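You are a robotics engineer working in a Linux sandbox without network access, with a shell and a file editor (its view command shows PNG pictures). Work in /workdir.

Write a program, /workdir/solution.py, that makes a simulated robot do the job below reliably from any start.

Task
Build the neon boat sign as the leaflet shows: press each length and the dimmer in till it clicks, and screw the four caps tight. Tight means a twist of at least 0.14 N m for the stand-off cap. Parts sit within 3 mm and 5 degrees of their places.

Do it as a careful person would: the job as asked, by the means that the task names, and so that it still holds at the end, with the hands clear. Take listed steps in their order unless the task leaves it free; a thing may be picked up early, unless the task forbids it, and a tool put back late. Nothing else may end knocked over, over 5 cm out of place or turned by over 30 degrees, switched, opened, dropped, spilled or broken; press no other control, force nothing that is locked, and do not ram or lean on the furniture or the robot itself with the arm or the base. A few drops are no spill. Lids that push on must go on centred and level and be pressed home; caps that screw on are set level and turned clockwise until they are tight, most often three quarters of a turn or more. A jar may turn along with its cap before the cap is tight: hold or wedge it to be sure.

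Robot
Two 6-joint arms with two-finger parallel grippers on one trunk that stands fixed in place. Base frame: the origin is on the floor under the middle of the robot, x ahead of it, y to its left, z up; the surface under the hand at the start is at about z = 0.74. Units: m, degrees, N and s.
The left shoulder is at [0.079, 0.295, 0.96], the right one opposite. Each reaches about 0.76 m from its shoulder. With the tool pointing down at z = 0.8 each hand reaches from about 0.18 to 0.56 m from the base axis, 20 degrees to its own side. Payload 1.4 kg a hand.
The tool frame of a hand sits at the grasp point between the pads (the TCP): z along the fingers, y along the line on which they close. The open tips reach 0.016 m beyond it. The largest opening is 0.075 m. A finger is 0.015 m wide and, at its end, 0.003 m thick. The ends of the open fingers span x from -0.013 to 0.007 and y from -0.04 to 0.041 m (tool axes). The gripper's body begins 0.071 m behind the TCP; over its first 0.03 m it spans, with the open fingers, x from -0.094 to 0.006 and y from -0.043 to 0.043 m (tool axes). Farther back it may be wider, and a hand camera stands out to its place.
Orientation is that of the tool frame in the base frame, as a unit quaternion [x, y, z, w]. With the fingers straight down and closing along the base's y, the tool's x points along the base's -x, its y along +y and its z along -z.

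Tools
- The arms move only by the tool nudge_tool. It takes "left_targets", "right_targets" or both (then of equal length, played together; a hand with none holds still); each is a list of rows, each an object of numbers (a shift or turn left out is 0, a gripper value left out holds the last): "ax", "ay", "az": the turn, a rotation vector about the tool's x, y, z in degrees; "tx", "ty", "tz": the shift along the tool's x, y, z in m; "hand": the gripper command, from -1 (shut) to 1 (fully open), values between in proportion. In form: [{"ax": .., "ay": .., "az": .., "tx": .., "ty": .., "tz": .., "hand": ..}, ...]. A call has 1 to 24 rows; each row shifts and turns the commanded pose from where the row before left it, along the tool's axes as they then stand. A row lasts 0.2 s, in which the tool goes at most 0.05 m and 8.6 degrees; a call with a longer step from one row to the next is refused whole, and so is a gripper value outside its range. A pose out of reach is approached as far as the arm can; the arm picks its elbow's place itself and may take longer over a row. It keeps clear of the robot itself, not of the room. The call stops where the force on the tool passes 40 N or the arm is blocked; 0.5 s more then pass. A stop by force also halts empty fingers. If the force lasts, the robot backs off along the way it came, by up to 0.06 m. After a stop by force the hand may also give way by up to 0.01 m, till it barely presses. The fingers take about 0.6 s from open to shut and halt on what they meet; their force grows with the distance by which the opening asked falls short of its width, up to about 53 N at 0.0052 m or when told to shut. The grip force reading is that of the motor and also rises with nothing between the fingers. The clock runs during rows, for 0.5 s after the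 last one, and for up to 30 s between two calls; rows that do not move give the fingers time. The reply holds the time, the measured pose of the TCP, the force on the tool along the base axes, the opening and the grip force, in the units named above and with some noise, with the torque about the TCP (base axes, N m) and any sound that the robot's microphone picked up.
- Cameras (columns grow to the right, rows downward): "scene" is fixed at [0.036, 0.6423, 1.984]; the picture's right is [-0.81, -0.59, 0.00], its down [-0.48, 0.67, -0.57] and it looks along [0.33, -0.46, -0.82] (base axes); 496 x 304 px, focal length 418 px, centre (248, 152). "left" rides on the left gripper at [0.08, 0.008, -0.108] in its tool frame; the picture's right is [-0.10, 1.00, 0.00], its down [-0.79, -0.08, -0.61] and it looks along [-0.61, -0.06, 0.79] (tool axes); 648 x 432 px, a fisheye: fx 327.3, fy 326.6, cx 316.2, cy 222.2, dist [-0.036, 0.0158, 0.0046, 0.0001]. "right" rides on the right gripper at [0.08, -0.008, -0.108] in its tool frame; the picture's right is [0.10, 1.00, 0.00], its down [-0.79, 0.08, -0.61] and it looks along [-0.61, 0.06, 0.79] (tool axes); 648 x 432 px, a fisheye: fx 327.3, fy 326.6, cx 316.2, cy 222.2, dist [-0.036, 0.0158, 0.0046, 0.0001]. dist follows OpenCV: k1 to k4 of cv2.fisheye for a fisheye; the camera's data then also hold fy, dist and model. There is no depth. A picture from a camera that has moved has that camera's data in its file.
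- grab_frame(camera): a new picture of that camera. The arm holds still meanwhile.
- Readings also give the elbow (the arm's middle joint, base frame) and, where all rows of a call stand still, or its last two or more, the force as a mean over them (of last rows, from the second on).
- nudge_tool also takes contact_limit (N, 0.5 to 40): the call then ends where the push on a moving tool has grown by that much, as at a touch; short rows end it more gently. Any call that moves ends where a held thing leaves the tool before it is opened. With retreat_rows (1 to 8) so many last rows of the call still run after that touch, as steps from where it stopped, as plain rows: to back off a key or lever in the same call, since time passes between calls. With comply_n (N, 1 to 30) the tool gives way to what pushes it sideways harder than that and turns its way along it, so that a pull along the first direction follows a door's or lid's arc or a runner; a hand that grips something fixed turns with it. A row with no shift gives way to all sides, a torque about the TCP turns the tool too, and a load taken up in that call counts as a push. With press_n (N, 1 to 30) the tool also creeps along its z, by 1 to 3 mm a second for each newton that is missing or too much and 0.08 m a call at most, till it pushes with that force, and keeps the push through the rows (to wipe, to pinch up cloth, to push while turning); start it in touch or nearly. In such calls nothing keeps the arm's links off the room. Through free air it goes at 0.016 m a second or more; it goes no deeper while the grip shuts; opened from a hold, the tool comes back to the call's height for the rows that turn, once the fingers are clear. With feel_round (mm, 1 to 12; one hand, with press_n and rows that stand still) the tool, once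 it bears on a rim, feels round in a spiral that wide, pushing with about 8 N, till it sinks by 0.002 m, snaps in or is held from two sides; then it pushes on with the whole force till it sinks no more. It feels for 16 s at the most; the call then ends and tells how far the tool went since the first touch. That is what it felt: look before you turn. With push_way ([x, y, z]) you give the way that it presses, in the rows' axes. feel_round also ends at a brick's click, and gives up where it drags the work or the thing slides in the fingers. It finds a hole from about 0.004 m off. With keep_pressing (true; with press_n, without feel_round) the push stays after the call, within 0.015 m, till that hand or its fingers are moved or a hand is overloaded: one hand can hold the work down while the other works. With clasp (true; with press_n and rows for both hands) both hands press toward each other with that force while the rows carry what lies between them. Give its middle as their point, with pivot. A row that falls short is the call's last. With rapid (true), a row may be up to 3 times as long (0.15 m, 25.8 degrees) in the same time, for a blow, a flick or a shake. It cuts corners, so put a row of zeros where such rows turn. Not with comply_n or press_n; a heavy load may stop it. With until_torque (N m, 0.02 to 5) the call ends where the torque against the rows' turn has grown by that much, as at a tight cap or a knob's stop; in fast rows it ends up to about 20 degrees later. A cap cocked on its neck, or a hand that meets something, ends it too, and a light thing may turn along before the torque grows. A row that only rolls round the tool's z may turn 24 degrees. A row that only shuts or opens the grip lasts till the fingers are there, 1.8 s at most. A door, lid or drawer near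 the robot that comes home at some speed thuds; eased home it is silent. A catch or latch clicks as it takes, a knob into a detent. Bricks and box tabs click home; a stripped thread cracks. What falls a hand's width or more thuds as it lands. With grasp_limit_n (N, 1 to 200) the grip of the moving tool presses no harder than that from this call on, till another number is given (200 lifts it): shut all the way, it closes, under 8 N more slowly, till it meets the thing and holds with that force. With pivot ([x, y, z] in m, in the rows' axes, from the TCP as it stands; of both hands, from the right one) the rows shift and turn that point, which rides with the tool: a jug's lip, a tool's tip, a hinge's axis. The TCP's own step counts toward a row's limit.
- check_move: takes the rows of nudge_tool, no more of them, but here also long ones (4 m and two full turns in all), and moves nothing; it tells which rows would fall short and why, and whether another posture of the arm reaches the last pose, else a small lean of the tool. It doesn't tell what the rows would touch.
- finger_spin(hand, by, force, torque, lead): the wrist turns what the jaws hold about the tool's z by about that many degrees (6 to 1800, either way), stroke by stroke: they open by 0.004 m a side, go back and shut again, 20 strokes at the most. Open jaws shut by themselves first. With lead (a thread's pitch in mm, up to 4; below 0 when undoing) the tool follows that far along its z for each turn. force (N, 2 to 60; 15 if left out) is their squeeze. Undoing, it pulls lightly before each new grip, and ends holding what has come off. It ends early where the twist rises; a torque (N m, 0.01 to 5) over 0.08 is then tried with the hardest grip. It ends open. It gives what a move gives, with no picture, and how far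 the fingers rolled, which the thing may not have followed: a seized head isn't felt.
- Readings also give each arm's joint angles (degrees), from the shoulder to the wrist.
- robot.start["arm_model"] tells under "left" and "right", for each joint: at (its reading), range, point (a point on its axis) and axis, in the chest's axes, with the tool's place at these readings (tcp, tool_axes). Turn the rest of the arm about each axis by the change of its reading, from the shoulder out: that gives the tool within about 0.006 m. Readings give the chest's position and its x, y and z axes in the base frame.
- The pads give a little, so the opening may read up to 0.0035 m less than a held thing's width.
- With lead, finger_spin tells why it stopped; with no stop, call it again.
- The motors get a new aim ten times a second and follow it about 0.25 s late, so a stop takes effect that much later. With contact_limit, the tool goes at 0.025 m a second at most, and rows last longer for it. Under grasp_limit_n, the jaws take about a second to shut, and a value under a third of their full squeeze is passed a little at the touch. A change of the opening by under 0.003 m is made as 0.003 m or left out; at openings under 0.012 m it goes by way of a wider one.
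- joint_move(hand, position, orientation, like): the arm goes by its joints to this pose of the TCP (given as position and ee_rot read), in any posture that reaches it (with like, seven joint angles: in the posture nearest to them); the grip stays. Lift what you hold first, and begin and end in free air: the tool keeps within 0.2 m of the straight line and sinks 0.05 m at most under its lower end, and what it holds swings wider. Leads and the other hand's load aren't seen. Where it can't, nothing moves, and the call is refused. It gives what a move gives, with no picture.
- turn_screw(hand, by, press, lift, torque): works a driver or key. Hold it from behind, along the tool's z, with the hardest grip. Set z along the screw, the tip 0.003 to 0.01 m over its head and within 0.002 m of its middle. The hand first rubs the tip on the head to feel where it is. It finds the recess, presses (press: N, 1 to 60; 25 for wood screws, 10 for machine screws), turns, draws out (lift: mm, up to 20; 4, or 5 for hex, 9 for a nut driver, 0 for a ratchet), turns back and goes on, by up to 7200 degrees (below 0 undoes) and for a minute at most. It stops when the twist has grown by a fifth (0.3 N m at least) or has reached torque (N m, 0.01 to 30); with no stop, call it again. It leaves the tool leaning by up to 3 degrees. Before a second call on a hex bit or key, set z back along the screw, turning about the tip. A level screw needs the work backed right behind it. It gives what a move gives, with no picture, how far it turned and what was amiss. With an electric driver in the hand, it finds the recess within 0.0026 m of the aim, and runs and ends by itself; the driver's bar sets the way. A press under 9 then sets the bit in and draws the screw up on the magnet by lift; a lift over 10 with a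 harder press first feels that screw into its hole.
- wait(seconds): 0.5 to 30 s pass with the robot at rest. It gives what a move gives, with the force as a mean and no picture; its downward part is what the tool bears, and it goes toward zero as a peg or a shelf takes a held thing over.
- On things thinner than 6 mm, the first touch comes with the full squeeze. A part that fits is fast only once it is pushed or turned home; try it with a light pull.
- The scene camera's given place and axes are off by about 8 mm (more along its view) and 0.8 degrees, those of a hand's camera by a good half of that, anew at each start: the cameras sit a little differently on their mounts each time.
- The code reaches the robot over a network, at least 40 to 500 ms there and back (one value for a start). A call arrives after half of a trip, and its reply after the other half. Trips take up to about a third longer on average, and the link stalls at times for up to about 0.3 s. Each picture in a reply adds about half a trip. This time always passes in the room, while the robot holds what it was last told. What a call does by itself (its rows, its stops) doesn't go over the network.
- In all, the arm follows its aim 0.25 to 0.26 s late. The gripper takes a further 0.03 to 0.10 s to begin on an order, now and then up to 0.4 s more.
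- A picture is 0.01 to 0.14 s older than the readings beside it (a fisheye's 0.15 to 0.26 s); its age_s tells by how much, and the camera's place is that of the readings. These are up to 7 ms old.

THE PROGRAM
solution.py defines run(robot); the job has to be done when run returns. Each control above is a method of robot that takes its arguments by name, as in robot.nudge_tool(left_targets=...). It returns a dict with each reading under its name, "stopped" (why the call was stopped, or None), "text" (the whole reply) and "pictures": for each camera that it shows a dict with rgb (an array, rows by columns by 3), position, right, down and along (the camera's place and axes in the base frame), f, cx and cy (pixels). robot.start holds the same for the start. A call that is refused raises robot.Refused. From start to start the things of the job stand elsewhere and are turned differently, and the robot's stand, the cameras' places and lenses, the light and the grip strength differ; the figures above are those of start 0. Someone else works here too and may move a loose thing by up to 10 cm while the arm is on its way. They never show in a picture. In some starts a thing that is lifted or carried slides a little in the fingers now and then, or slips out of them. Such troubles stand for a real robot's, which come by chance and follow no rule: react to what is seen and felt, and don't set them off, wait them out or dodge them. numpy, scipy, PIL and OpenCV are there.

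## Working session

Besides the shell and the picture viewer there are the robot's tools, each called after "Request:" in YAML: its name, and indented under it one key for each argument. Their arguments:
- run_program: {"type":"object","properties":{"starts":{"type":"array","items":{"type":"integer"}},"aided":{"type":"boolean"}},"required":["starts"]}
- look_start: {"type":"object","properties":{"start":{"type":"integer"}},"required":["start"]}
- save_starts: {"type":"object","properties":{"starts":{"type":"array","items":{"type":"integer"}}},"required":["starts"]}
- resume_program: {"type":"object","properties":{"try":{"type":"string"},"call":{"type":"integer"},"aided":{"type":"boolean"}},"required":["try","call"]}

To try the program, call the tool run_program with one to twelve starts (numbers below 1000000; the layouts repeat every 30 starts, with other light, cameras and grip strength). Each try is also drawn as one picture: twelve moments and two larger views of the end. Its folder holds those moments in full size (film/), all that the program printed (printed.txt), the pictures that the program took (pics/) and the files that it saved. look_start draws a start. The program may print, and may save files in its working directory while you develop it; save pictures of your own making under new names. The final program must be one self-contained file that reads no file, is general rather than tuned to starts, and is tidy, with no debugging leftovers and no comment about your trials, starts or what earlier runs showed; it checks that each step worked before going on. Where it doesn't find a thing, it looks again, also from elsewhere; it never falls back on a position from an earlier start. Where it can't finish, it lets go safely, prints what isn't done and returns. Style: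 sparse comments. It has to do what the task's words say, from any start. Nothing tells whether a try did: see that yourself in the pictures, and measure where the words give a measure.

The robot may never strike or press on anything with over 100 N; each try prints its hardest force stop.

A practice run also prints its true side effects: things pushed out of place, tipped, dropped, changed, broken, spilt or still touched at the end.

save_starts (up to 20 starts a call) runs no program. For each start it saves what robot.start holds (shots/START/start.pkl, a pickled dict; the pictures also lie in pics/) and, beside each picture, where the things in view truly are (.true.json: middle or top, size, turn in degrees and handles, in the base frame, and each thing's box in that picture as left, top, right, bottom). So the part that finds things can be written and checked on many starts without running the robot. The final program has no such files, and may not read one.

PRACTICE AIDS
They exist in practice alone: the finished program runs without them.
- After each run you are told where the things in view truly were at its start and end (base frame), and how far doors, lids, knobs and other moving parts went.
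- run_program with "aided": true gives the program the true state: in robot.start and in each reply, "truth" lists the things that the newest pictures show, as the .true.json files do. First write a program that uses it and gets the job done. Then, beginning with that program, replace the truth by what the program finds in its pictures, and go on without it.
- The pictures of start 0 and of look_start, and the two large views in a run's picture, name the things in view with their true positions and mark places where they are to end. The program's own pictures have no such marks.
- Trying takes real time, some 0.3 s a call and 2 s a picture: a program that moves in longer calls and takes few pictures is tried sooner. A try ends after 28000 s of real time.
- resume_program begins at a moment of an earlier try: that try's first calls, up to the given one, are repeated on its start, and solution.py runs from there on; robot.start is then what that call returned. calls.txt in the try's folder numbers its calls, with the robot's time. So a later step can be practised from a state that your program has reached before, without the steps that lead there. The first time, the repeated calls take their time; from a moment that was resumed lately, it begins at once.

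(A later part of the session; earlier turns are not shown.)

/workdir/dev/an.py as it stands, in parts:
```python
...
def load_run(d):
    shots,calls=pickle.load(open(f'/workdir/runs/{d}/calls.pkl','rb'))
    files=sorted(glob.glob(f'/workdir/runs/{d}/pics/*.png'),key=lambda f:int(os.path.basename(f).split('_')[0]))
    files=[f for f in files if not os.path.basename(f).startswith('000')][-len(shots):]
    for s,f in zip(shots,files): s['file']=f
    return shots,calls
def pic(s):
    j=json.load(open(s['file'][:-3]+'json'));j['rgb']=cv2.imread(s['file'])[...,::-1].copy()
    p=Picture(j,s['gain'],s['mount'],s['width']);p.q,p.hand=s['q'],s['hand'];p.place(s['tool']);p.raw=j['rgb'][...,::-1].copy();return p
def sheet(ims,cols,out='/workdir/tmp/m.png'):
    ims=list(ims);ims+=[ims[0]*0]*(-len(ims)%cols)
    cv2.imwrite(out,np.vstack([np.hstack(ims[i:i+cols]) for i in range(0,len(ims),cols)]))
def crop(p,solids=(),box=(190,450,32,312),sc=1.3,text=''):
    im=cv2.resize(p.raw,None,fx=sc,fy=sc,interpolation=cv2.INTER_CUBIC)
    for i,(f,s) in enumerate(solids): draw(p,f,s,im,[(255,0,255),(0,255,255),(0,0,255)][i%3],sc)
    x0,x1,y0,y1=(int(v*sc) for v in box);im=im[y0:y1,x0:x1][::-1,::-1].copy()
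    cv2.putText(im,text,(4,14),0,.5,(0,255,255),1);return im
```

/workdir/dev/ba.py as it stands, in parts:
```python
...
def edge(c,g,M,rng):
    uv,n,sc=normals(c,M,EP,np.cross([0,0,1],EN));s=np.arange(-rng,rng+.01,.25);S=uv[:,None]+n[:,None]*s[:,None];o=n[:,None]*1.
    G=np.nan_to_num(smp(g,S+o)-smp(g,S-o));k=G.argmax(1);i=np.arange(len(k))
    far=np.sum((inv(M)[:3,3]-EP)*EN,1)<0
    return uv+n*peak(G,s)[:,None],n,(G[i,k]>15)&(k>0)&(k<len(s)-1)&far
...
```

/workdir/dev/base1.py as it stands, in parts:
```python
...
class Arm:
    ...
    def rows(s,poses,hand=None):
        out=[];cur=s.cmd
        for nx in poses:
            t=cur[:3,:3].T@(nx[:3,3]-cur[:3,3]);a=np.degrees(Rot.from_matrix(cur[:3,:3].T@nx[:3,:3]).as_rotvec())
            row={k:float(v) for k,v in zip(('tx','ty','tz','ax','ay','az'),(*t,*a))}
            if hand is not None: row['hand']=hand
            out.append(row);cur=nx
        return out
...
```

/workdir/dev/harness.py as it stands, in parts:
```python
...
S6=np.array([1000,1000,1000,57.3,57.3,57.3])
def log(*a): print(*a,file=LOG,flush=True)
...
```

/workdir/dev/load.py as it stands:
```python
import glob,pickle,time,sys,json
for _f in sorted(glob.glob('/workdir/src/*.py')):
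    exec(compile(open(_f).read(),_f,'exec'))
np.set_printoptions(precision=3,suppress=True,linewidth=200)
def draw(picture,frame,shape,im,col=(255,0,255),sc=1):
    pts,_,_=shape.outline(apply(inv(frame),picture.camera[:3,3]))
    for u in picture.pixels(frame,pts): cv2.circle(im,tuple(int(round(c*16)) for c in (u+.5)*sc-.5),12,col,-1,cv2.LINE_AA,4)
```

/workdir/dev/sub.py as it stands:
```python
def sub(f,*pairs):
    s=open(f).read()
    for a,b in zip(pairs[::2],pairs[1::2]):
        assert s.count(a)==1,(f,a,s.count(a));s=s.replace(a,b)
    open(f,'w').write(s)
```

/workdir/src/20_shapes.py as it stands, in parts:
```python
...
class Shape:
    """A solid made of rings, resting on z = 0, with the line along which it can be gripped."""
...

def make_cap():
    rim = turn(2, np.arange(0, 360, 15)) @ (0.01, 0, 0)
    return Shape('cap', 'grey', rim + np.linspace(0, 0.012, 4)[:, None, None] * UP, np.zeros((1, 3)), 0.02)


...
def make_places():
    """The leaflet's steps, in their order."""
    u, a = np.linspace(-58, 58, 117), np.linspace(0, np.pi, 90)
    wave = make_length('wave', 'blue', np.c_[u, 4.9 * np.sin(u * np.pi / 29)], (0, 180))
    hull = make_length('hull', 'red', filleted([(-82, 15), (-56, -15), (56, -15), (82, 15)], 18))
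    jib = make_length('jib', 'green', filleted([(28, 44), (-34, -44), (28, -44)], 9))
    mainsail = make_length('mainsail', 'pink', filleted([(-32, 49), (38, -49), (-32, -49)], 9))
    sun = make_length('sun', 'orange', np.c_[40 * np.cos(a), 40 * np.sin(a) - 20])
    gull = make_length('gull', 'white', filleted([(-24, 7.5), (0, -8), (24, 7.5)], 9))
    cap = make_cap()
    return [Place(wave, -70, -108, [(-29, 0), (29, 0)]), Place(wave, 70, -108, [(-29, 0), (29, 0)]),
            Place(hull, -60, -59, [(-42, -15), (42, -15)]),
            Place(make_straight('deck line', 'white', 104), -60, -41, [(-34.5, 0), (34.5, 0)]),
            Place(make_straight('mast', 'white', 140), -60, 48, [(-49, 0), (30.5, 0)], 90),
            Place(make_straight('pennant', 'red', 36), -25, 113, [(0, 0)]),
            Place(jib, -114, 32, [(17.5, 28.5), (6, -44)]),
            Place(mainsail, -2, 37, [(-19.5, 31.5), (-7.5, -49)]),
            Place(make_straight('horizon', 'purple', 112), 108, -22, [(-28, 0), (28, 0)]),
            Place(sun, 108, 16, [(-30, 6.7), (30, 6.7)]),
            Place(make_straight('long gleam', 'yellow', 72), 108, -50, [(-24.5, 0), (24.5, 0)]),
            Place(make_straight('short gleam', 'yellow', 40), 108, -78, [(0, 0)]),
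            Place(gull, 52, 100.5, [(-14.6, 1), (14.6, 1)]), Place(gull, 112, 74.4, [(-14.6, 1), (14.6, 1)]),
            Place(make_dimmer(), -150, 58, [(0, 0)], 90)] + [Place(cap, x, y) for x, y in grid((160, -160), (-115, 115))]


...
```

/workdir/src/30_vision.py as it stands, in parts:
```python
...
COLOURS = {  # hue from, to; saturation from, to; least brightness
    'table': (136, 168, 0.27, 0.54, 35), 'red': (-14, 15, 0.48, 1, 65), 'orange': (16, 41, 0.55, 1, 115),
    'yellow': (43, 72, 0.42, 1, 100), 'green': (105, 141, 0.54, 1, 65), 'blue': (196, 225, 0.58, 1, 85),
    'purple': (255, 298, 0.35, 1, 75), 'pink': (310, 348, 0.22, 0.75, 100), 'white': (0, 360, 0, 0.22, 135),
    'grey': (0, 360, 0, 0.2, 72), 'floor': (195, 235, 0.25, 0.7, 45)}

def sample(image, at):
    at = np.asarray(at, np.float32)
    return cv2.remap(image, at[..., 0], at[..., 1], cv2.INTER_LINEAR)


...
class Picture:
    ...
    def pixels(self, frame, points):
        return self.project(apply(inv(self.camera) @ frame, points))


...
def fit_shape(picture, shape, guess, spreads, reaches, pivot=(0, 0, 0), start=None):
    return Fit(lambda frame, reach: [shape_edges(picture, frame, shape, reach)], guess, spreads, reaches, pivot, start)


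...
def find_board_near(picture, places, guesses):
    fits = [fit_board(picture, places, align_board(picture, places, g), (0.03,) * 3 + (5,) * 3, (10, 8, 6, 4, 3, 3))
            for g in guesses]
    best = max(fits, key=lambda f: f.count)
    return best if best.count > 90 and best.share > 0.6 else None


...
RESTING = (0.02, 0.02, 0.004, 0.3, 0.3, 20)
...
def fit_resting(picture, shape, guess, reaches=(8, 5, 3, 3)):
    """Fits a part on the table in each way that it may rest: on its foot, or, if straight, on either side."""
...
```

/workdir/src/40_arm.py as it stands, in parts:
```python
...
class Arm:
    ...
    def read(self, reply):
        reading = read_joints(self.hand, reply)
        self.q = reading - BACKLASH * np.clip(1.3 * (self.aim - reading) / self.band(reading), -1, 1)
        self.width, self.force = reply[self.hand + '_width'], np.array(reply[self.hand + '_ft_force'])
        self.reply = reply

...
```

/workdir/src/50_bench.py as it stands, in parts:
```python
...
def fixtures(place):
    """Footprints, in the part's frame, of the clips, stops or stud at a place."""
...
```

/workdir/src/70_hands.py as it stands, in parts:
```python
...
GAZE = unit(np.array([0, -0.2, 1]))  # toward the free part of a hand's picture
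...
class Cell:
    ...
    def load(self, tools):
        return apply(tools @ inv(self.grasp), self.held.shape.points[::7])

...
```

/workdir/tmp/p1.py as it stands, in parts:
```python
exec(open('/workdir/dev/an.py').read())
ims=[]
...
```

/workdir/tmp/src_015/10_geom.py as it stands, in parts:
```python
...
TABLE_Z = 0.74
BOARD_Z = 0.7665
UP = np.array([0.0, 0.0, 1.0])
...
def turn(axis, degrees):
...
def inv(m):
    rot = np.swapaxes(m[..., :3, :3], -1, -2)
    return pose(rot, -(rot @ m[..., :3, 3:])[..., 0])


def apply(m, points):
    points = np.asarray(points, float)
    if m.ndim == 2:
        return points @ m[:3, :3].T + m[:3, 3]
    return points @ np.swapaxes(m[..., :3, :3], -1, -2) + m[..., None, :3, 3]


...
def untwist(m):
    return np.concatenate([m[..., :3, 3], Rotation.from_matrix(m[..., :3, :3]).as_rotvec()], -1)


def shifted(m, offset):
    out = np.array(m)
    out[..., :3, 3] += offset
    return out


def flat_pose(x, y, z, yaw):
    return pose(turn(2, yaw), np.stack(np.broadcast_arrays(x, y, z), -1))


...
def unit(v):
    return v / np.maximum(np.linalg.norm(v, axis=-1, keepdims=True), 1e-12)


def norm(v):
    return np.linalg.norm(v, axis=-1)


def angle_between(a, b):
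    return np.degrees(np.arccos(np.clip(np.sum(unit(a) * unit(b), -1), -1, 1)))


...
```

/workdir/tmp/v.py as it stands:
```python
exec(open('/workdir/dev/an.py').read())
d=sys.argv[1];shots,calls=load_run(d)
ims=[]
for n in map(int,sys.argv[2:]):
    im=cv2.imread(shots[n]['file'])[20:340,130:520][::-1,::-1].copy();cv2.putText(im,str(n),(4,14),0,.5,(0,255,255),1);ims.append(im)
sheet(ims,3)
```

```bash
cd /workdir; cat > tmp/t1.py <<'E'
exec(open('/workdir/dev/sub.py').read())
sub('src/20_shapes.py','''def make_cap():
    rim = turn(2, np.arange(0, 360, 15)) @ (0.01, 0, 0)
    return Shape('cap', 'grey', rim + np.linspace(0, 0.012, 4)[:, None, None] * UP, np.zeros((1, 3)), 0.02)
''','''class Cap(Shape):
    def __init__(self):
        rim = turn(2, np.arange(0, 360, 7.5)) @ (0.0123, 0, 0)
        super().__init__('cap', 'steel', rim + np.linspace(0, 0.0125, 3)[:, None, None] * UP, np.zeros((1, 3)), 0.025)

    def outline(self, eye):
        """Only the light top has a clear edge."""
        rim = self.rings[-1]
        return rim, unit(np.cross(np.cross(UP, rim), eye - rim)), np.zeros(len(rim))

    def squashed(self, grasp, scale):
        return self
''',"cap = make_cap()","cap = Cap()")
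sub('src/30_vision.py',"'grey': (0, 360, 0, 0.2, 72),","'steel': (0, 360, 0, 0.2, 98), 'grey': (0, 360, 0, 0.2, 72),")
exec(open('/workdir/dev/an.py').read())
cap=Cap();ims=[]
for d,cs in (('016_start2',[(.489,-.399),(.555,-.37)]),('016_start3',[(.558,-.481),(.529,-.717)]),('016_start4',[(.581,-.38),(.477,-.425)])):
    shots,calls=load_run(d)
    for c in cs:
        g=flat_pose(*c,TABLE_Z,0);rows=[]
        for n,s in enumerate(shots):
            cam=s['tool']@s['mount'];dist=norm(cam[:3,3]-g[:3,3])
            if dist<.42 and n>11 and angle_between(g[:3,3]-cam[:3,3],cam[:3,:3]@GAZE)<35:
                p=pic(s);f=fit_shape(p,cap,g,(.02,.02,.03,.3,.3,20),(16,10,6,4,3))
                u,v=p.pixels(f.pose,(0,0,.0125)).astype(int)
                print(d,n,'%.2f'%dist,'%.2f'%f.share,f.count,(untwist(inv(g)@f.pose)*S6)[:3],p.hsv[v,u])
E
python3 tmp/t1.py
```

```text
016_start2 13 0.31 1.00 48 [-20.48 -10.85  -7.61] [155.21   0.03 140.46]
016_start2 14 0.33 1.00 48 [  6.18 -11.42   1.96] [168.72   0.01 139.37]
016_start2 24 0.22 1.00 48 [-2.02 -0.59 -5.02] [165.59   0.01 135.45]
016_start2 13 0.34 0.00 0 [0. 0. 0.] [148.64   0.4  131.67]
016_start2 14 0.35 0.92 44 [ 6.47 -7.64 -1.82] [334.05   0.01 138.88]
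016_start2 24 0.25 1.00 41 [-2.   -1.86 -3.45] [171.25   0.01 133.63]
016_start3 13 0.33 1.00 48 [-10.15   1.13  -8.28] [ 43.51   0.01 133.98]
016_start3 14 0.38 1.00 48 [-16.81  -8.83  -5.26] [150.21   0.03 140.07]
016_start3 25 0.42 0.00 0 [0. 0. 0.] [169.56   0.16  40.29]
016_start3 70 0.32 1.00 23 [ 9.7   0.38 -3.14] [133.71   0.01 135.83]
016_start3 71 0.28 1.00 17 [2.57 2.32 4.24] [132.69   0.03  61.65]
016_start3 72 0.33 1.00 23 [10.98  2.36 -3.1 ] [131.27   0.02 140.8 ]
016_start3 73 0.28 1.00 15 [3.7  1.96 3.08] [149.91   0.03  42.6 ]
016_start3 13 0.41 1.00 48 [-15.63  -6.5  -10.41] [ 98.74   0.02 150.88]
016_start3 25 0.35 0.00 0 [0. 0. 0.] [123.68   0.1   52.25]
016_start3 26 0.36 0.00 0 [0. 0. 0.] [ 61.47   0.01 140.68]
016_start3 29 0.35 0.00 0 [0. 0. 0.] [122.98   0.03 136.26]
016_start3 31 0.32 0.00 0 [0. 0. 0.] [144.68   0.03  52.89]
016_start3 71 0.40 0.00 0 [0. 0. 0.] [138.87   0.05  44.42]
016_start3 73 0.40 0.00 0 [0. 0. 0.] [167.29   0.05  44.69]
016_start4 13 0.36 1.00 48 [ 7.21  1.28 -1.56] [ 66.97   0.02 148.67]
016_start4 14 0.36 1.00 23 [ 6.54  3.8  -2.74] [101.15   0.02 141.97]
016_start4 37 0.36 0.95 18 [-6.4   1.97 -3.05] [129.78   0.05 126.2 ]
016_start4 38 0.37 1.00 48 [-0.08  9.7  -6.11] [ 86.04   0.05 156.92]
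016_start4 48 0.19 0.92 44 [-9.06 -1.28 -2.71] [113.37   0.01 148.91]
016_start4 49 0.26 1.00 48 [-6.1  -2.19 -4.27] [143.65   0.01 140.98]
016_start4 50 0.20 0.92 44 [-8.35 -1.01 -2.91] [106.2    0.01 147.63]
016_start4 12 0.42 1.00 48 [ 3.88 -2.73  1.59] [ 69.99   0.02 140.8 ]
016_start4 13 0.30 1.00 48 [ 4.76 -0.05 -4.99] [103.62   0.02 139.52]
016_start4 14 0.33 1.00 48 [ 5.04  2.59 -8.62] [ 83.34   0.02 142.33]
016_start4 36 0.33 1.00 48 [-2.17  7.99 -9.25] [109.18   0.02 144.33]
016_start4 37 0.26 1.00 48 [-4.52  6.8  -5.89] [123.43   0.04 148.  ]
016_start4 38 0.27 1.00 48 [-4.2   7.33 -6.  ] [ 81.79   0.04 145.42]
```

```bash
cd /workdir; sed -i 's/@ (0.0123, 0, 0)/@ (0.0121, 0, 0)/' src/20_shapes.py; sed 's/np.float64(\([^)]*\))/\1/g' runs/016_start4/log.txt | sed -n '/MOVE gull/,$p' | cut -c1-230 | head -60; python3 tmp/v.py 016_start4 36 37 38 39 41 42
```

```text
MOVE gull right cost 1.7 seat None from [ 0.3  -0.18] hold [-7.19 -3.36 26.06] tilt 24 t 135.0 call 76
  spot 34 gull 43 0.96 sd 1.2 [12.7] [ 0.59  0.47  0.91 -0.01 -0.03 -0.29]
  close 42 0.93 [-0.22 -0.43 -0.09  0.   -0.04 -0.04] open 0.033 z 0.8
  grip miss [ 1.49  0.75 -0.59 -0.12 -0.26  0.62]
  #84 nudge_tool: stopped in row 3 (right hand): the held thing left the tool; the commanded pose is now the measured one
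TROUBLE the move was stopped: stopped in row 3 (right hand): the held thing left the tool; the commanded pose is now the measured one
checkpoint c84 call 84 t 152.2
MOVE gull right cost 1.6 seat None from [ 0.41 -0.57] hold [-7.19 -3.36 26.06] tilt 24 t 152.2 call 84
  spot 36 gull 42 0.93 sd 1.2 [13.8] [ 0.67 -0.64  0.22 -0.01 -0.03 -0.43]
  close 39 0.91 [ 0.14  0.25 -0.18  0.   -0.03 -0.24] open 0.033 z 0.0
  grip miss [-0.48  0.09  0.59  1.24 -0.32 -0.05]
  hold 38 w 10.4 21 0.88 doubt 53 53 [-1.26 -0.49  0.94 -0.03 -0.25 -1.43]
  hold 39 w 10.9 23 0.88 doubt 65 45 [-0.2  -0.16  1.17  0.18 -0.16  0.39]
  SLID [ 2.5  -0.3   2.98  0.91  0.15  2.42]
  board 218 0.83 [ 0.58  0.23 -0.6   0.09  0.01 -0.03] sd [0.21 0.1  0.16]
  hold 40 w 11.1 22 0.92 doubt 43 38 [-1.47 -0.91 -0.16 -0.23 -0.2  -1.65]
  board 201 0.85 [-0.85  0.16  0.84  0.01  0.02 -0.07] sd [0.18 0.09 0.18]
  hover miss [-0.55 -1.04 -2.65  0.53  1.04  1.13] worst 1.2
  down miss [ 0.14 -1.06 -8.05  0.44  0.85  1.31] F [-3.6 -0.9  5.5]
  hold 41 w 10.9 22 0.92 doubt 40 37 [ 0.14  0.05  0.24  0.08 -0.04  0.33]
  board 199 0.83 [ 0.05 -0.96 -1.13 -0.15 -0.    0.07] sd [0.18 0.09 0.16]
  off [ 0.71  0.71  0.78  0.78  1.48  1.98  1.58  1.88  9.94 10.16  9.83  9.97] [([0.311, -0.177, 0.748], -66.0, 0), ([0.571, -0.157, 0.784], -94.0, 0)]
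  hold 42 w 10.9 22 0.92 doubt 41 36 [-1.46 -0.79 -0.1  -0.18 -0.33 -1.46]
  board 202 0.84 [-0.43  0.16 -0.03  0.16 -0.04  0.09] sd [0.2  0.09 0.16]
  hover miss [ 0.71 -0.84  0.66  0.84  1.05 -0.83] worst 1.4
  down miss [-0.27  0.27 -9.19  0.74  1.36 -0.7 ] F [-7.6 -2.   3.7]
  hold 43 w 10.9 22 0.92 doubt 40 36 [0.21 0.05 0.32 0.17 0.04 0.36]
  board 202 0.84 [ 0.98  0.44 -0.11 -0.04 -0.04 -0.15] sd [0.18 0.09 0.17]
  off [ 0.66  0.6   0.95  0.92  0.55  2.78  1.    2.36  9.99 10.26  9.84 10.01] [([0.311, -0.177, 0.748], -66.0, 0), ([0.571, -0.157, 0.784], -92.0, 1)]
  hold 44 w 10.9 22 0.92 doubt 39 23 [-1.54 -0.67 -0.18 -0.09 -0.26 -1.28]
  board 202 0.82 [-0.29  0.68  1.71  0.11  0.06 -0.06] sd [0.2  0.1  0.16]
  hover miss [ 0.59  0.25 -0.4   1.25  1.27 -0.86] worst 1.4
  down miss [ 0.92  0.79 -6.78  1.41  1.27 -0.94] F [-4.2 -0.7  3.6]
  hold 45 w 10.9 22 0.92 doubt 42 37 [-1.58 -0.7  -0.22 -0.14 -0.11 -1.21]
  board 201 0.84 [-0.44 -1.25 -1.51 -0.16 -0.02  0.11] sd [0.18 0.09 0.18]
  off [1.77 1.75 1.87 1.86 0.41 1.15 0.56 1.01 8.37 9.38 8.4  9.02] [([0.311, -0.177, 0.748], -66.0, 0), ([0.571, -0.16, 0.783], -92.0, 1)]
  hold 46 w 10.9 22 0.92 doubt 42 37 [-1.55 -0.7  -0.2  -0.1  -0.17 -1.2 ]
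  board 205 0.83 [-0.15  0.32  0.88  0.08 -0.01  0.04] sd [0.19 0.1  0.17]
  hover miss [ 0.82  0.08 -0.2   0.87  1.16 -1.06] worst 1.2
  down miss [ 0.8  -0.25 -7.79  0.73  1.28 -1.11] F [-8.2 -1.8  3.3]
  hold 47 w 10.9 22 0.92 doubt 40 37 [-1.56 -0.69 -0.19 -0.11 -0.19 -1.2 ]
  board 202 0.85 [-0.02 -0.55 -1.31 -0.08  0.02  0.01] sd [0.18 0.09 0.17]
  off [-0.09 -0.11  0.03  0.02 -0.06  0.86  0.13  0.68  9.26  9.87  9.23  9.6 ] [([0.311, -0.177, 0.748], -66.0, 0), ([0.571, -0.158, 0.784], -92.0, 1)]
TROUBLE the gull does not go into its place
  hold 48 w 10.9 22 0.96 doubt 26 26 [0.06 0.19 0.18 0.06 0.33 0.52]
  put miss [ 2.63  2.53 -1.35 -0.96  0.43 -0.36] F [-3.  -2.   6.9]
checkpoint c130 call 130 t 212.1
MOVE gull right cost 1.5 seat None from [ 0.56 -0.29] hold [-7.19 -3.36 26.06] tilt 24 t 212.1 call 130
  spot 49 gull 42 0.93 sd 1.2 [14.5] [-2.43  0.63  2.04 -0.01 -0.03 -2.64]
  close 42 0.93 [-0.3  -0.69 -1.38  0.   -0.08 -0.18] open 0.033 z 0.7
  grip miss [ 0.33 -0.35  0.13  0.33  0.35 -0.7 ]
  #137 nudge_tool: stopped in row 3 (right hand): the held thing left the tool; the commanded pose is now the measured one
TROUBLE the move was stopped: stopped in row 3 (right hand): the held thing left the tool; the commanded pose is now the measured one
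```

View /workdir/tmp/m.png

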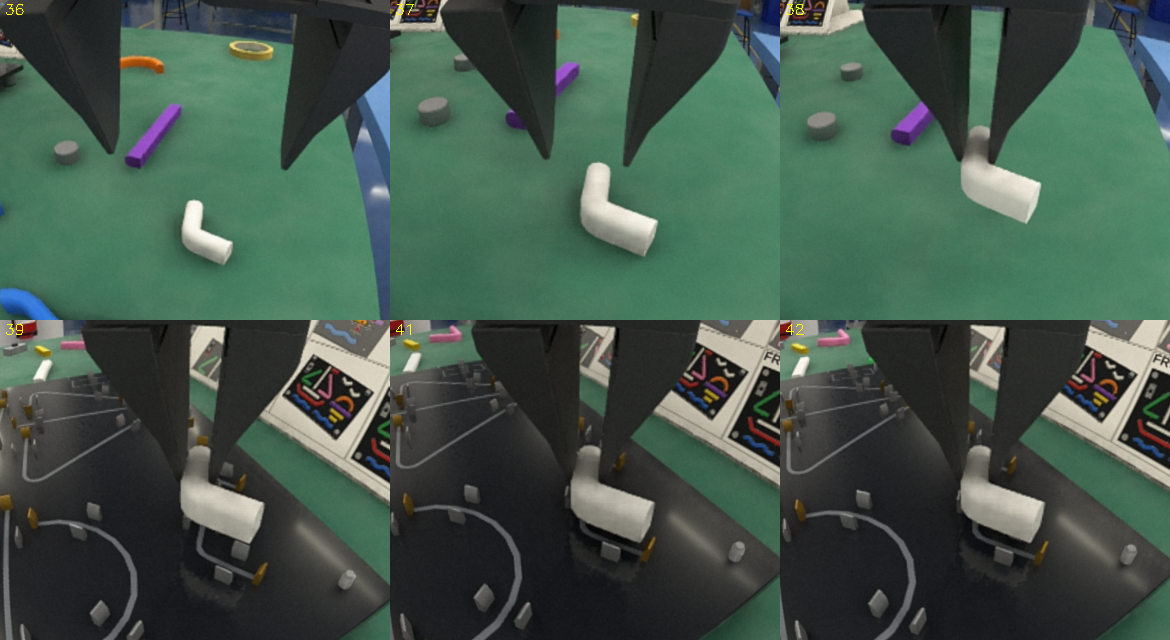

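```bash
cd /workdir; grep -n "def draw" -A8 dev/load.py; ls runs/016_start4/*.pkl; cat > tmp/t1.py <<'E'
exec(open('/workdir/dev/an.py').read())
shots,calls=load_run('016_start4')
places=make_places();ims=[]
g=flat_pose(.499,-.045,BOARD_Z,-92)
gull=places[13].shape
for n in (39,47):
    p=pic(shots[n]);f=find_board_near(p,places,[g]);print(f.share,f.count);B=f.pose
    pl=places[13];seat=B@pl.seat
    h=fit_shape(p,gull,shifted(seat,(.009 if n==47 else .022)*UP),(.006,.006,.004,2,2,5),(18,14,10,6,4,3,3));print(h.share,h.count,untwist(inv(seat)@h.pose)*S6)
    u,v=p.pixels(seat,(0,0,.01)).astype(int);sc=6
    im=cv2.resize(p.raw,None,fx=sc,fy=sc,interpolation=cv2.INTER_CUBIC);im=np.uint8(255*(im/255.)**.6)
    raw=im.copy()
    def dot(P,c):
        for a in P: cv2.circle(im,tuple(((a+.5)*sc).astype(int)),2,c,-1)
    dot(p.pixels(seat,gull.line-.002*UP),(0,255,0))
    for o in fixtures(pl): dot(p.pixels(seat,o+.008*UP),(0,0,255));dot(p.pixels(seat,o-.002*UP),(255,0,0))
    draw(p,h.pose,gull,im,(255,0,255),sc)
    for i in (raw,im): ims.append(i[(v-50)*sc:(v+55)*sc,(u-55)*sc:(u+55)*sc][::-1,::-1])
sheet(ims,2)
E
python3 tmp/t1.py
```

```text
5:def draw(picture,frame,shape,im,col=(255,0,255),sc=1):
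6-    pts,_,_=shape.outline(apply(inv(frame),picture.camera[:3,3]))
7-    for u in picture.pixels(frame,pts): cv2.circle(im,tuple(int(round(c*16)) for c in (u+.5)*sc-.5),12,col,-1,cv2.LINE_AA,4)
runs/016_start4/calls.pkl
runs/016_start4/ck_c130.pkl
runs/016_start4/ck_c52.pkl
runs/016_start4/ck_c55.pkl
runs/016_start4/ck_c59.pkl
runs/016_start4/ck_c63.pkl
runs/016_start4/ck_c74.pkl
runs/016_start4/ck_c76.pkl
runs/016_start4/ck_c84.pkl
runs/016_start4/ck_survey.pkl
runs/016_start4/start.pkl
0.8014705882352942 218
0.8846153846153846 23 [-5.19 -0.83 20.32  0.27 -0.29  1.53]
0.8285714285714286 203
0.9166666666666666 22 [-0.4   0.56  8.93  0.44 -0.45  1.68]
```

View /workdir/tmp/m.png

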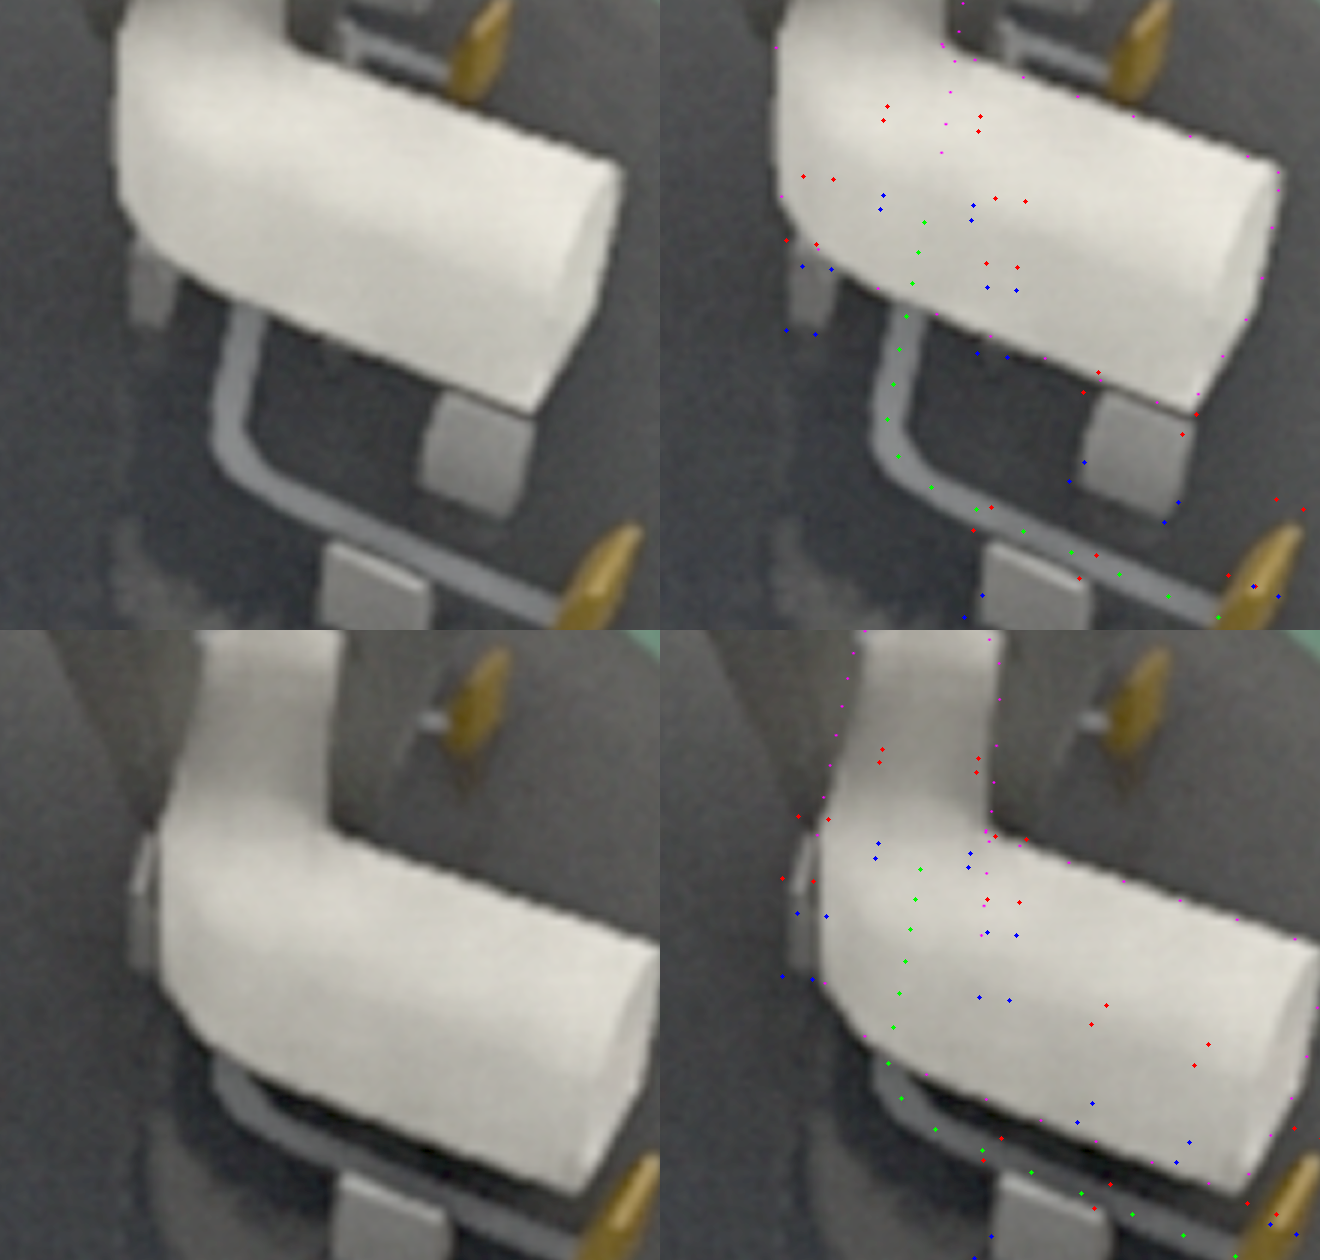

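```bash
cd /workdir; sed 's/np.float64(\([^)]*\))/\1/g' runs/016_start4/log.txt | sed -n '3,22p' | cut -c1-200; cat > tmp/t1.py <<'E'
exec(open('/workdir/dev/an.py').read())
shots,calls=load_run('016_start4');ims=[]
t=[x for x in shots[0]['truth'] if 'deck' in x['name']] if isinstance(shots[0]['truth'],list) else [x for x in shots[0]['truth']['things'] if 'deck' in x['name']]
print(t);c=t[0]['centre']
for n in (24,28,29,30):
    p=pic(shots[n]);u,v=p.pixels(np.eye(4),np.array(c)).astype(int)
    u=np.clip(u,90,550);v=np.clip(v,90,340)
    ims.append(crop(p,[],(u-90,u+90,v-90,v+90),3.5,str(n)))
sheet(ims,2)
E
python3 tmp/t1.py
```

```text
[('cap', [0.254, 0.49]), ('short gleam', [0.315, 0.464]), ('mainsail', [0.597, 0.462]), ('deck line', [0.496, 0.258]), ('dimmer', [0.439, 0.484]), ('pennant', [0.393, 0.422]), ('long gleam', [0.499, 0
checkpoint c52 call 52 t 84.4
  spot 24 deck line 41 0.64 sd 0.7 [159.0, 162.8, 94.6] [ -0.48   2.63  -1.66  -0.01  -0.01 180.01]
TROUBLE the deck line does not lie where it was seen
checkpoint c55 call 55 t 99.8
  spot 25 deck line 45 0.73 sd 0.6 [97.2, 71.0, 75.0] [-0.32 -0.9  -2.42  0.    0.   -0.04]
  spot 26 deck line 40 0.60 sd 0.7 [114.3, 114.5, 110.2] [ -0.91   4.2   -2.03   0.03   0.   179.92]
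TROUBLE the deck line does not lie where it was seen
checkpoint c59 call 59 t 106.9
  spot 27 deck line 47 0.70 sd 0.6 [107.9, 104.7, 84.4] [   0.35    3.33   -1.23   -0.01    0.   -179.97]
  spot 28 deck line 40 0.60 sd 0.6 [122.4, 111.7, 104.7] [  -1.07    3.24   -2.04   -0.03   -0.   -179.93]
TROUBLE the deck line does not lie where it was seen
checkpoint c63 call 63 t 115.0
  spot 29 deck line 47 0.70 sd 0.6 [102.3, 108.5, 83.3] [   0.41    3.45   -1.05   -0.01    0.   -179.85]
  FOOT odds -25.2 80.75181621693697 [([0.508, 0.257, 0.746], 81.0, 90)]
MOVE deck line left cost 0.3 roll None from [0.5  0.26] hold [-3.65  7.27 28.  ] tilt 0 t 119.3 call 65
  spot 30 deck line 67 1.00 sd 0.4 [139.6, 6.1, 7.6] [ 0.89 -2.46 -2.18  0.01  0.02  0.14]
  close 30 0.83 [-0.36 -0.55  1.43  0.04  0.02 -0.43] open 0 z -0.7
  touch miss [-0.39  1.83 -1.88] F [-3.   0.5  3.9]
  drag miss [-2.84 27.3  -8.54] F [ 7.6 -1.  -2.9]
[{'name': 'neon deck line', 'centre': [0.508, 0.257, 0.746], 'size': [0.104, 0.012, 0.015], 'yaw': 81.0, 'tilt': 90, 'foot_top_z': [0.74, 0.752]}]
```

View /workdir/tmp/m.png

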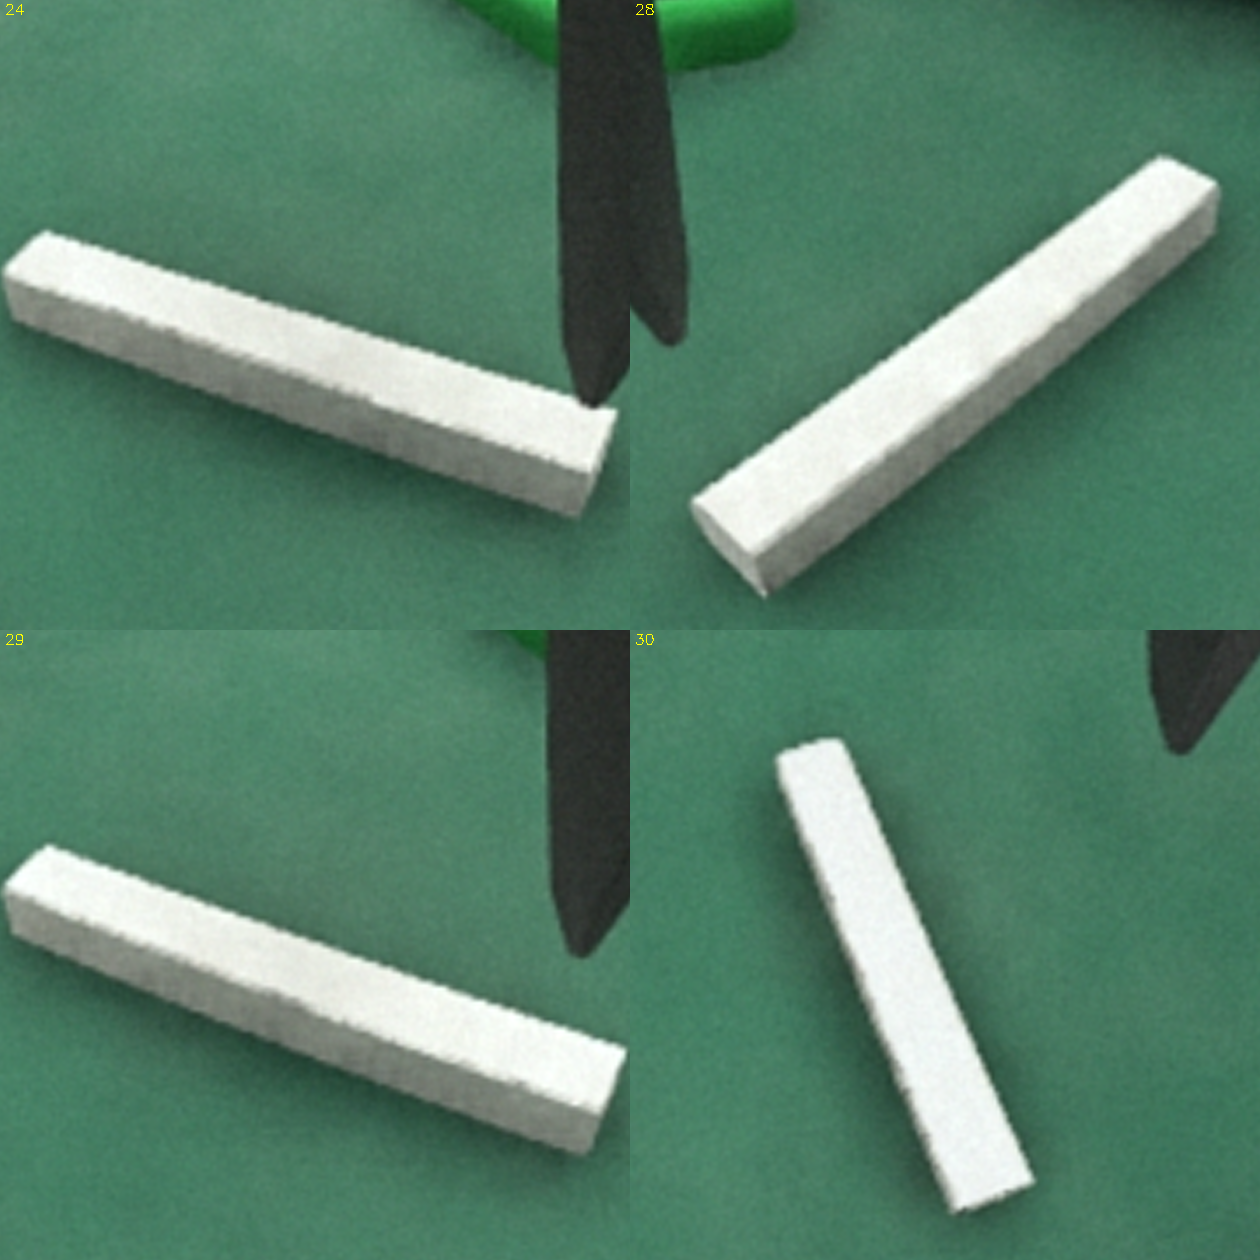

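```bash
cd /workdir; cat > tmp/t1.py <<'E'
exec(open('/workdir/dev/an.py').read())
shots,calls=load_run('016_start4');ims=[]
places=make_places();deck=places[3].shape
g=flat_pose(.496,.258,TABLE_Z,81)
p=pic(shots[29]);u,v=p.pixels(g,(0,0,.006)).astype(int)
for k in range(-22,16,2): print(k,p.rgb[v+k,u].round(),p.hsv[v+k,u])
for col in ((0,360,0,.22,135),(0,360,0,.22,72),(0,360,0,.27,72)):
  COLOURS['white']=col
  for n in (24,25,26,28,29,30):
    p=pic(shots[n]);w=fit_resting(p,deck,g,(16,10,6,4,3))
    print(col,n,[('%.2f'%f.share,round(f.misfit*f.visible)) for s,f in w],untwist(inv(g)@w[1][1].pose)[:3]*1000)
    if col[3]==.27 and n in(24,28,29,26):
        u,v=p.pixels(g,(0,0,.006)).astype(int);u=np.clip(u,90,550);v=np.clip(v,90,340)
        ims.append(crop(p,[(w[1][1].pose,w[1][0])],(u-90,u+90,v-90,v+90),3.5,str(n)))
sheet(ims,2)
E
python3 tmp/t1.py | sed 's/np.float64(\([^)]*\))/\1/g'
```

```text
-22 [43. 79. 62.] [151.75   0.46  79.19]
-20 [40. 75. 58.] [151.94   0.47  74.54]
-18 [39. 71. 55.] [149.82   0.45  71.19]
-16 [66. 87. 74.] [141.89   0.24  87.23]
-14 [108. 117. 106.] [108.97   0.09 116.69]
-12 [118. 124. 112.] [ 92.39   0.1  124.47]
-10 [119. 126. 114.] [ 98.02   0.1  126.25]
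-8 [122. 129. 116.] [ 92.99   0.1  128.59]
-6 [125. 130. 120.] [ 89.12   0.08 129.92]
-4 [130. 136. 125.] [ 92.54   0.08 136.45]
-2 [167. 171. 160.] [ 82.29   0.06 170.63]
0 [220. 223. 212.] [ 75.94   0.05 222.82]
2 [237. 241. 230.] [ 78.87   0.05 241.05]
4 [238. 241. 229.] [ 74.58   0.05 240.56]
6 [234. 238. 226.] [ 78.27   0.05 237.95]
8 [236. 240. 227.] [ 78.18   0.05 240.1 ]
10 [239. 242. 230.] [ 78.04   0.05 242.3 ]
12 [236. 239. 228.] [ 72.11   0.05 238.51]
14 [238. 241. 229.] [ 76.2    0.05 241.29]
(0, 360, 0, 0.22, 135) 24 [('0.30', 161), ('0.64', 94), ('0.33', 164)] [ 0.21 -2.91 -1.67]
(0, 360, 0, 0.22, 135) 25 [('0.61', 96), ('0.72', 75), ('0.73', 71)] [ 0.26 -2.64 -2.4 ]
(0, 360, 0, 0.22, 135) 26 [('0.58', 115), ('0.61', 106), ('0.58', 114)] [ 1.03 -3.38 -1.77]
(0, 360, 0, 0.22, 135) 28 [('0.55', 122), ('0.60', 105), ('0.60', 112)] [ 0.82 -2.85 -2.03]
(0, 360, 0, 0.22, 135) 29 [('0.63', 102), ('0.70', 83), ('0.60', 108)] [-0.66 -3.05 -1.05]
(0, 360, 0, 0.22, 135) 30 [('0.48', 139), ('1.00', 6), ('0.99', 8)] [ 0.15 -2.35 -2.19]
(0, 360, 0, 0.22, 72) 24 [('0.91', 29), ('0.97', 11), ('0.92', 20)] [-0.18 -1.94 -0.84]
(0, 360, 0, 0.22, 72) 25 [('0.95', 14), ('0.95', 12), ('1.00', 3)] [ 0.1  -1.28 -0.99]
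(0, 360, 0, 0.22, 72) 26 [('0.84', 47), ('0.93', 19), ('0.96', 18)] [ 1.67 -1.55  0.52]
(0, 360, 0, 0.22, 72) 28 [('0.84', 47), ('0.93', 22), ('0.94', 17)] [ 1.48 -1.06  0.21]
(0, 360, 0, 0.22, 72) 29 [('0.90', 34), ('1.00', 8), ('0.94', 18)] [-0.8  -2.24 -0.3 ]
(0, 360, 0, 0.22, 72) 30 [('0.46', 140), ('1.00', 7), ('1.00', 5)] [ 0.08 -2.29 -1.98]
(0, 360, 0, 0.27, 72) 24 [('0.91', 29), ('0.97', 11), ('0.92', 21)] [-0.2  -1.9  -0.79]
(0, 360, 0, 0.27, 72) 25 [('0.95', 14), ('0.95', 12), ('1.00', 3)] [ 0.09 -1.24 -0.93]
(0, 360, 0, 0.27, 72) 26 [('0.84', 47), ('0.93', 19), ('0.96', 18)] [ 1.68 -1.54  0.55]
(0, 360, 0, 0.27, 72) 28 [('0.84', 47), ('0.93', 23), ('0.94', 17)] [ 1.49 -1.05  0.23]
(0, 360, 0, 0.27, 72) 29 [('0.90', 33), ('0.99', 9), ('0.94', 19)] [-0.81 -2.2  -0.25]
(0, 360, 0, 0.27, 72) 30 [('0.43', 145), ('1.00', 9), ('1.00', 6)] [ 0.02 -2.24 -1.8 ]
```

```bash
cd /workdir; cat > tmp/t2.py <<'E'
exec(open('/workdir/dev/an.py').read())
COLOURS['white']=(0,360,0,.22,72)
places=make_places();SH={p.shape.name:p.shape for p in places}
NAME={'neon deck line':'deck line','neon mast':'mast','neon pennant':'pennant','neon horizon':'horizon','long neon gleam':'long gleam','short neon gleam':'short gleam'}
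data=[]
for d in ['016_start0','016_start3','016_start4','015_start0','015_start2','015_start3','015_start4','016_start2','016_start6']:
    shots,calls=load_run(d)
    for n,s in enumerate(shots):
        t=s['truth'];t=t['things'] if isinstance(t,dict) else t or []
        if n<7: continue
        cam=s['tool']@s['mount'];p=None
        for x in t:
            if x['name'] in NAME and x['tilt']==90 and abs(x['centre'][2]-.746)<.0015 and norm(cam[:3,3]-x['centre'])<.3:
                p=p or pic(s);sh=SH[NAME[x['name']]].on_side
                g=flat_pose(*x['centre'][:2],TABLE_Z,x['yaw'])
                best=None
                for dx,dy in ((0,0),(-.01,0),(.01,0),(0,.01),(0,-.01)):
                    f=fit_shape(p,sh,shifted(g,(dx,dy,0)),RESTING,(16,10,6,4,3))
                    if best is None or f.count>best.count: best=f
                f=best;pts=sh.outline(apply(inv(f.pose),p.camera[:3,3]))[0]
                if f.share>.7 and f.visible>.8*len(pts): data.append((d,n,sh.name,f.pose))
pickle.dump(data,open('tmp/lying.pkl','wb'));print(len(data))
E
python3 tmp/t2.py; cat > tmp/t3.py <<'E'
exec(open('/workdir/dev/an.py').read())
COLOURS['white']=(0,360,0,.22,72)
SH={p.shape.name:p.shape for p in make_places()}
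data=pickle.load(open('tmp/lying.pkl','rb'));R={};rows=[]
for d,n,name,P in data:
    if d not in R: R[d]=load_run(d)[0]
    p=pic(R[d][n]);sh=SH[name].on_side
    ways=fit_resting(p,sh,P,(8,5,3,3));odds=ways[2][1].misfit*ways[2][1].visible-ways[1][1].misfit*ways[1][1].visible
    eye=apply(inv(P),p.camera[:3,3]);ang=np.degrees(np.arctan2(eye[1],eye[2]))
    # hypothesis: foot faces the camera
    F=ways[1 if ang>0 else 2][1].pose;e=apply(inv(F),p.camera[:3,3]);size=norm(e)/327
    across=unit(np.array([0,e[2],-e[1]]))
    line=sh.line[1:-1]+(0,.0075,.012)
    st=np.arange(-8,8.1,.5)
    prof=np.log(np.median(sample(p.rgb.sum(-1),p.pixels(F,line[:,None]+st[:,None]*across*size)),0))
    band=.012*np.sin(np.radians(abs(ang)))/size
    step=prof[:-6]-prof[6:];s2=st[3:-3]
    rows.append((abs(ang),ang>0,name,d[-7:],n,band,odds,step[abs(s2)<=1].max(),prof[st==2.5][0]-prof[st==min(np.round(band*2)/2-2.5,8)][0] if band>6 else 0,prof[st==-7][0]-prof[st==-2.5][0]))
for r in sorted(rows):
    if r[0]>20: print('%3.0f foot=%d %-11s %s %3d band %4.1f odds %6.1f step %.2f below %.2f above %.2f'%r)
E
python3 tmp/t3.py
```

```text
75
 21 foot=1 long gleam  _start4 120 band  5.2 odds    3.7 step 0.66 below 0.00 above 0.01
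 23 foot=1 short gleam _start4 109 band  5.4 odds    4.2 step 0.60 below 0.00 above -0.01
 24 foot=0 pennant     _start4 120 band  5.8 odds   11.2 step 0.16 below 0.00 above -0.01
 25 foot=1 short gleam _start0 265 band  6.0 odds   13.3 step 0.36 below 0.04 above 0.00
 25 foot=1 long gleam  _start0  69 band  5.7 odds    7.9 step 0.52 below 0.00 above -0.01
 25 foot=1 long gleam  _start0  72 band  6.3 odds    7.6 step 0.53 below 0.08 above 0.00
 25 foot=0 deck line   _start4 114 band  5.7 odds   14.9 step 0.11 below 0.00 above 0.00
 26 foot=0 horizon     _start3  25 band  9.9 odds   26.2 step 0.07 below 0.26 above -0.00
 31 foot=1 long gleam  _start0  66 band  6.8 odds    5.5 step 0.50 below 0.06 above 0.01
 32 foot=1 deck line   _start4  26 band 11.6 odds   -0.9 step 0.45 below 0.25 above -0.00
 33 foot=1 deck line   _start4  28 band 11.6 odds   -6.7 step 0.45 below 0.25 above 0.00
 33 foot=1 short gleam _start0 264 band  7.8 odds   10.0 step 0.27 below 0.10 above -0.22
 33 foot=1 long gleam  _start0  74 band  9.9 odds   17.8 step 0.38 below 0.19 above 0.00
 34 foot=1 long gleam  _start0  70 band  9.1 odds   17.4 step 0.48 below 0.11 above -0.00
 34 foot=0 long gleam  _start0 255 band  8.3 odds   10.8 step 0.14 below 0.24 above -0.01
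 34 foot=1 short gleam _start3  63 band  7.3 odds   -3.6 step 0.68 below 0.11 above 0.00
 34 foot=0 deck line   _start0 150 band  7.2 odds   14.7 step 0.13 below 0.20 above 0.00
 34 foot=1 long gleam  _start0 194 band  8.2 odds   18.0 step 0.51 below 0.10 above -0.01
 34 foot=0 deck line   _start0 164 band  7.3 odds   11.1 step 0.14 below 0.24 above 0.00
 35 foot=0 deck line   _start0 178 band  7.4 odds   12.4 step 0.13 below 0.25 above 0.00
 37 foot=0 deck line   _start0  65 band 13.3 odds   26.0 step 0.07 below 0.29 above 0.02
 37 foot=1 deck line   _start4  25 band 13.0 odds  -13.5 step 0.41 below 0.24 above -0.01
 38 foot=1 long gleam  _start0  73 band 11.7 odds   20.2 step 0.45 below 0.20 above 0.00
 39 foot=1 deck line   _start4  29 band 13.3 odds   10.6 step 0.40 below 0.25 above -0.00
 39 foot=1 deck line   _start4  27 band 13.5 odds    9.7 step 0.42 below 0.24 above -0.00
 39 foot=1 long gleam  _start0 193 band  9.6 odds   21.7 step 0.50 below 0.13 above -0.01
 39 foot=1 horizon     _start0  53 band  9.4 odds   22.2 step 0.56 below 0.21 above -0.01
 41 foot=1 deck line   _start4  24 band 13.9 odds    9.3 step 0.44 below 0.23 above -0.01
 42 foot=1 long gleam  _start0  68 band 12.0 odds   21.9 step 0.45 below 0.20 above -0.00
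 43 foot=1 long gleam  _start0  67 band 10.4 odds   19.8 step 0.47 below 0.15 above 0.00
 43 foot=1 deck line   _start4  89 band  9.0 odds    7.2 step 0.52 below 0.19 above -0.01
 44 foot=1 horizon     _start0  52 band 10.7 odds   19.4 step 0.52 below 0.25 above -0.01
 44 foot=0 deck line   _start3  36 band 12.2 odds   11.8 step 0.04 below 0.33 above 0.00
 49 foot=0 horizon     _start4  49 band  9.6 odds   -5.4 step 0.07 below 0.39 above -0.23
 50 foot=1 deck line   _start4  91 band 11.4 odds    6.6 step 0.46 below 0.25 above -0.04
 51 foot=1 long gleam  _start4  25 band 11.1 odds   17.7 step 0.65 below 0.19 above -0.07
 54 foot=1 deck line   _start4  90 band 12.7 odds    1.9 step 0.42 below 0.26 above -0.13
 56 foot=1 deck line   _start0 263 band 16.0 odds   23.3 step 0.33 below 0.33 above -0.03
 57 foot=1 short gleam _start3  51 band 11.1 odds   23.6 step 0.45 below 0.24 above -0.20
 61 foot=1 short gleam _start3  50 band 11.8 odds   21.7 step 0.48 below 0.25 above -0.22
 63 foot=1 horizon     _start0  50 band 13.7 odds   29.1 step 0.55 below 0.23 above -0.23
 64 foot=0 deck line   _start3  48 band 14.6 odds    0.9 step 0.03 below 0.29 above -0.73
```

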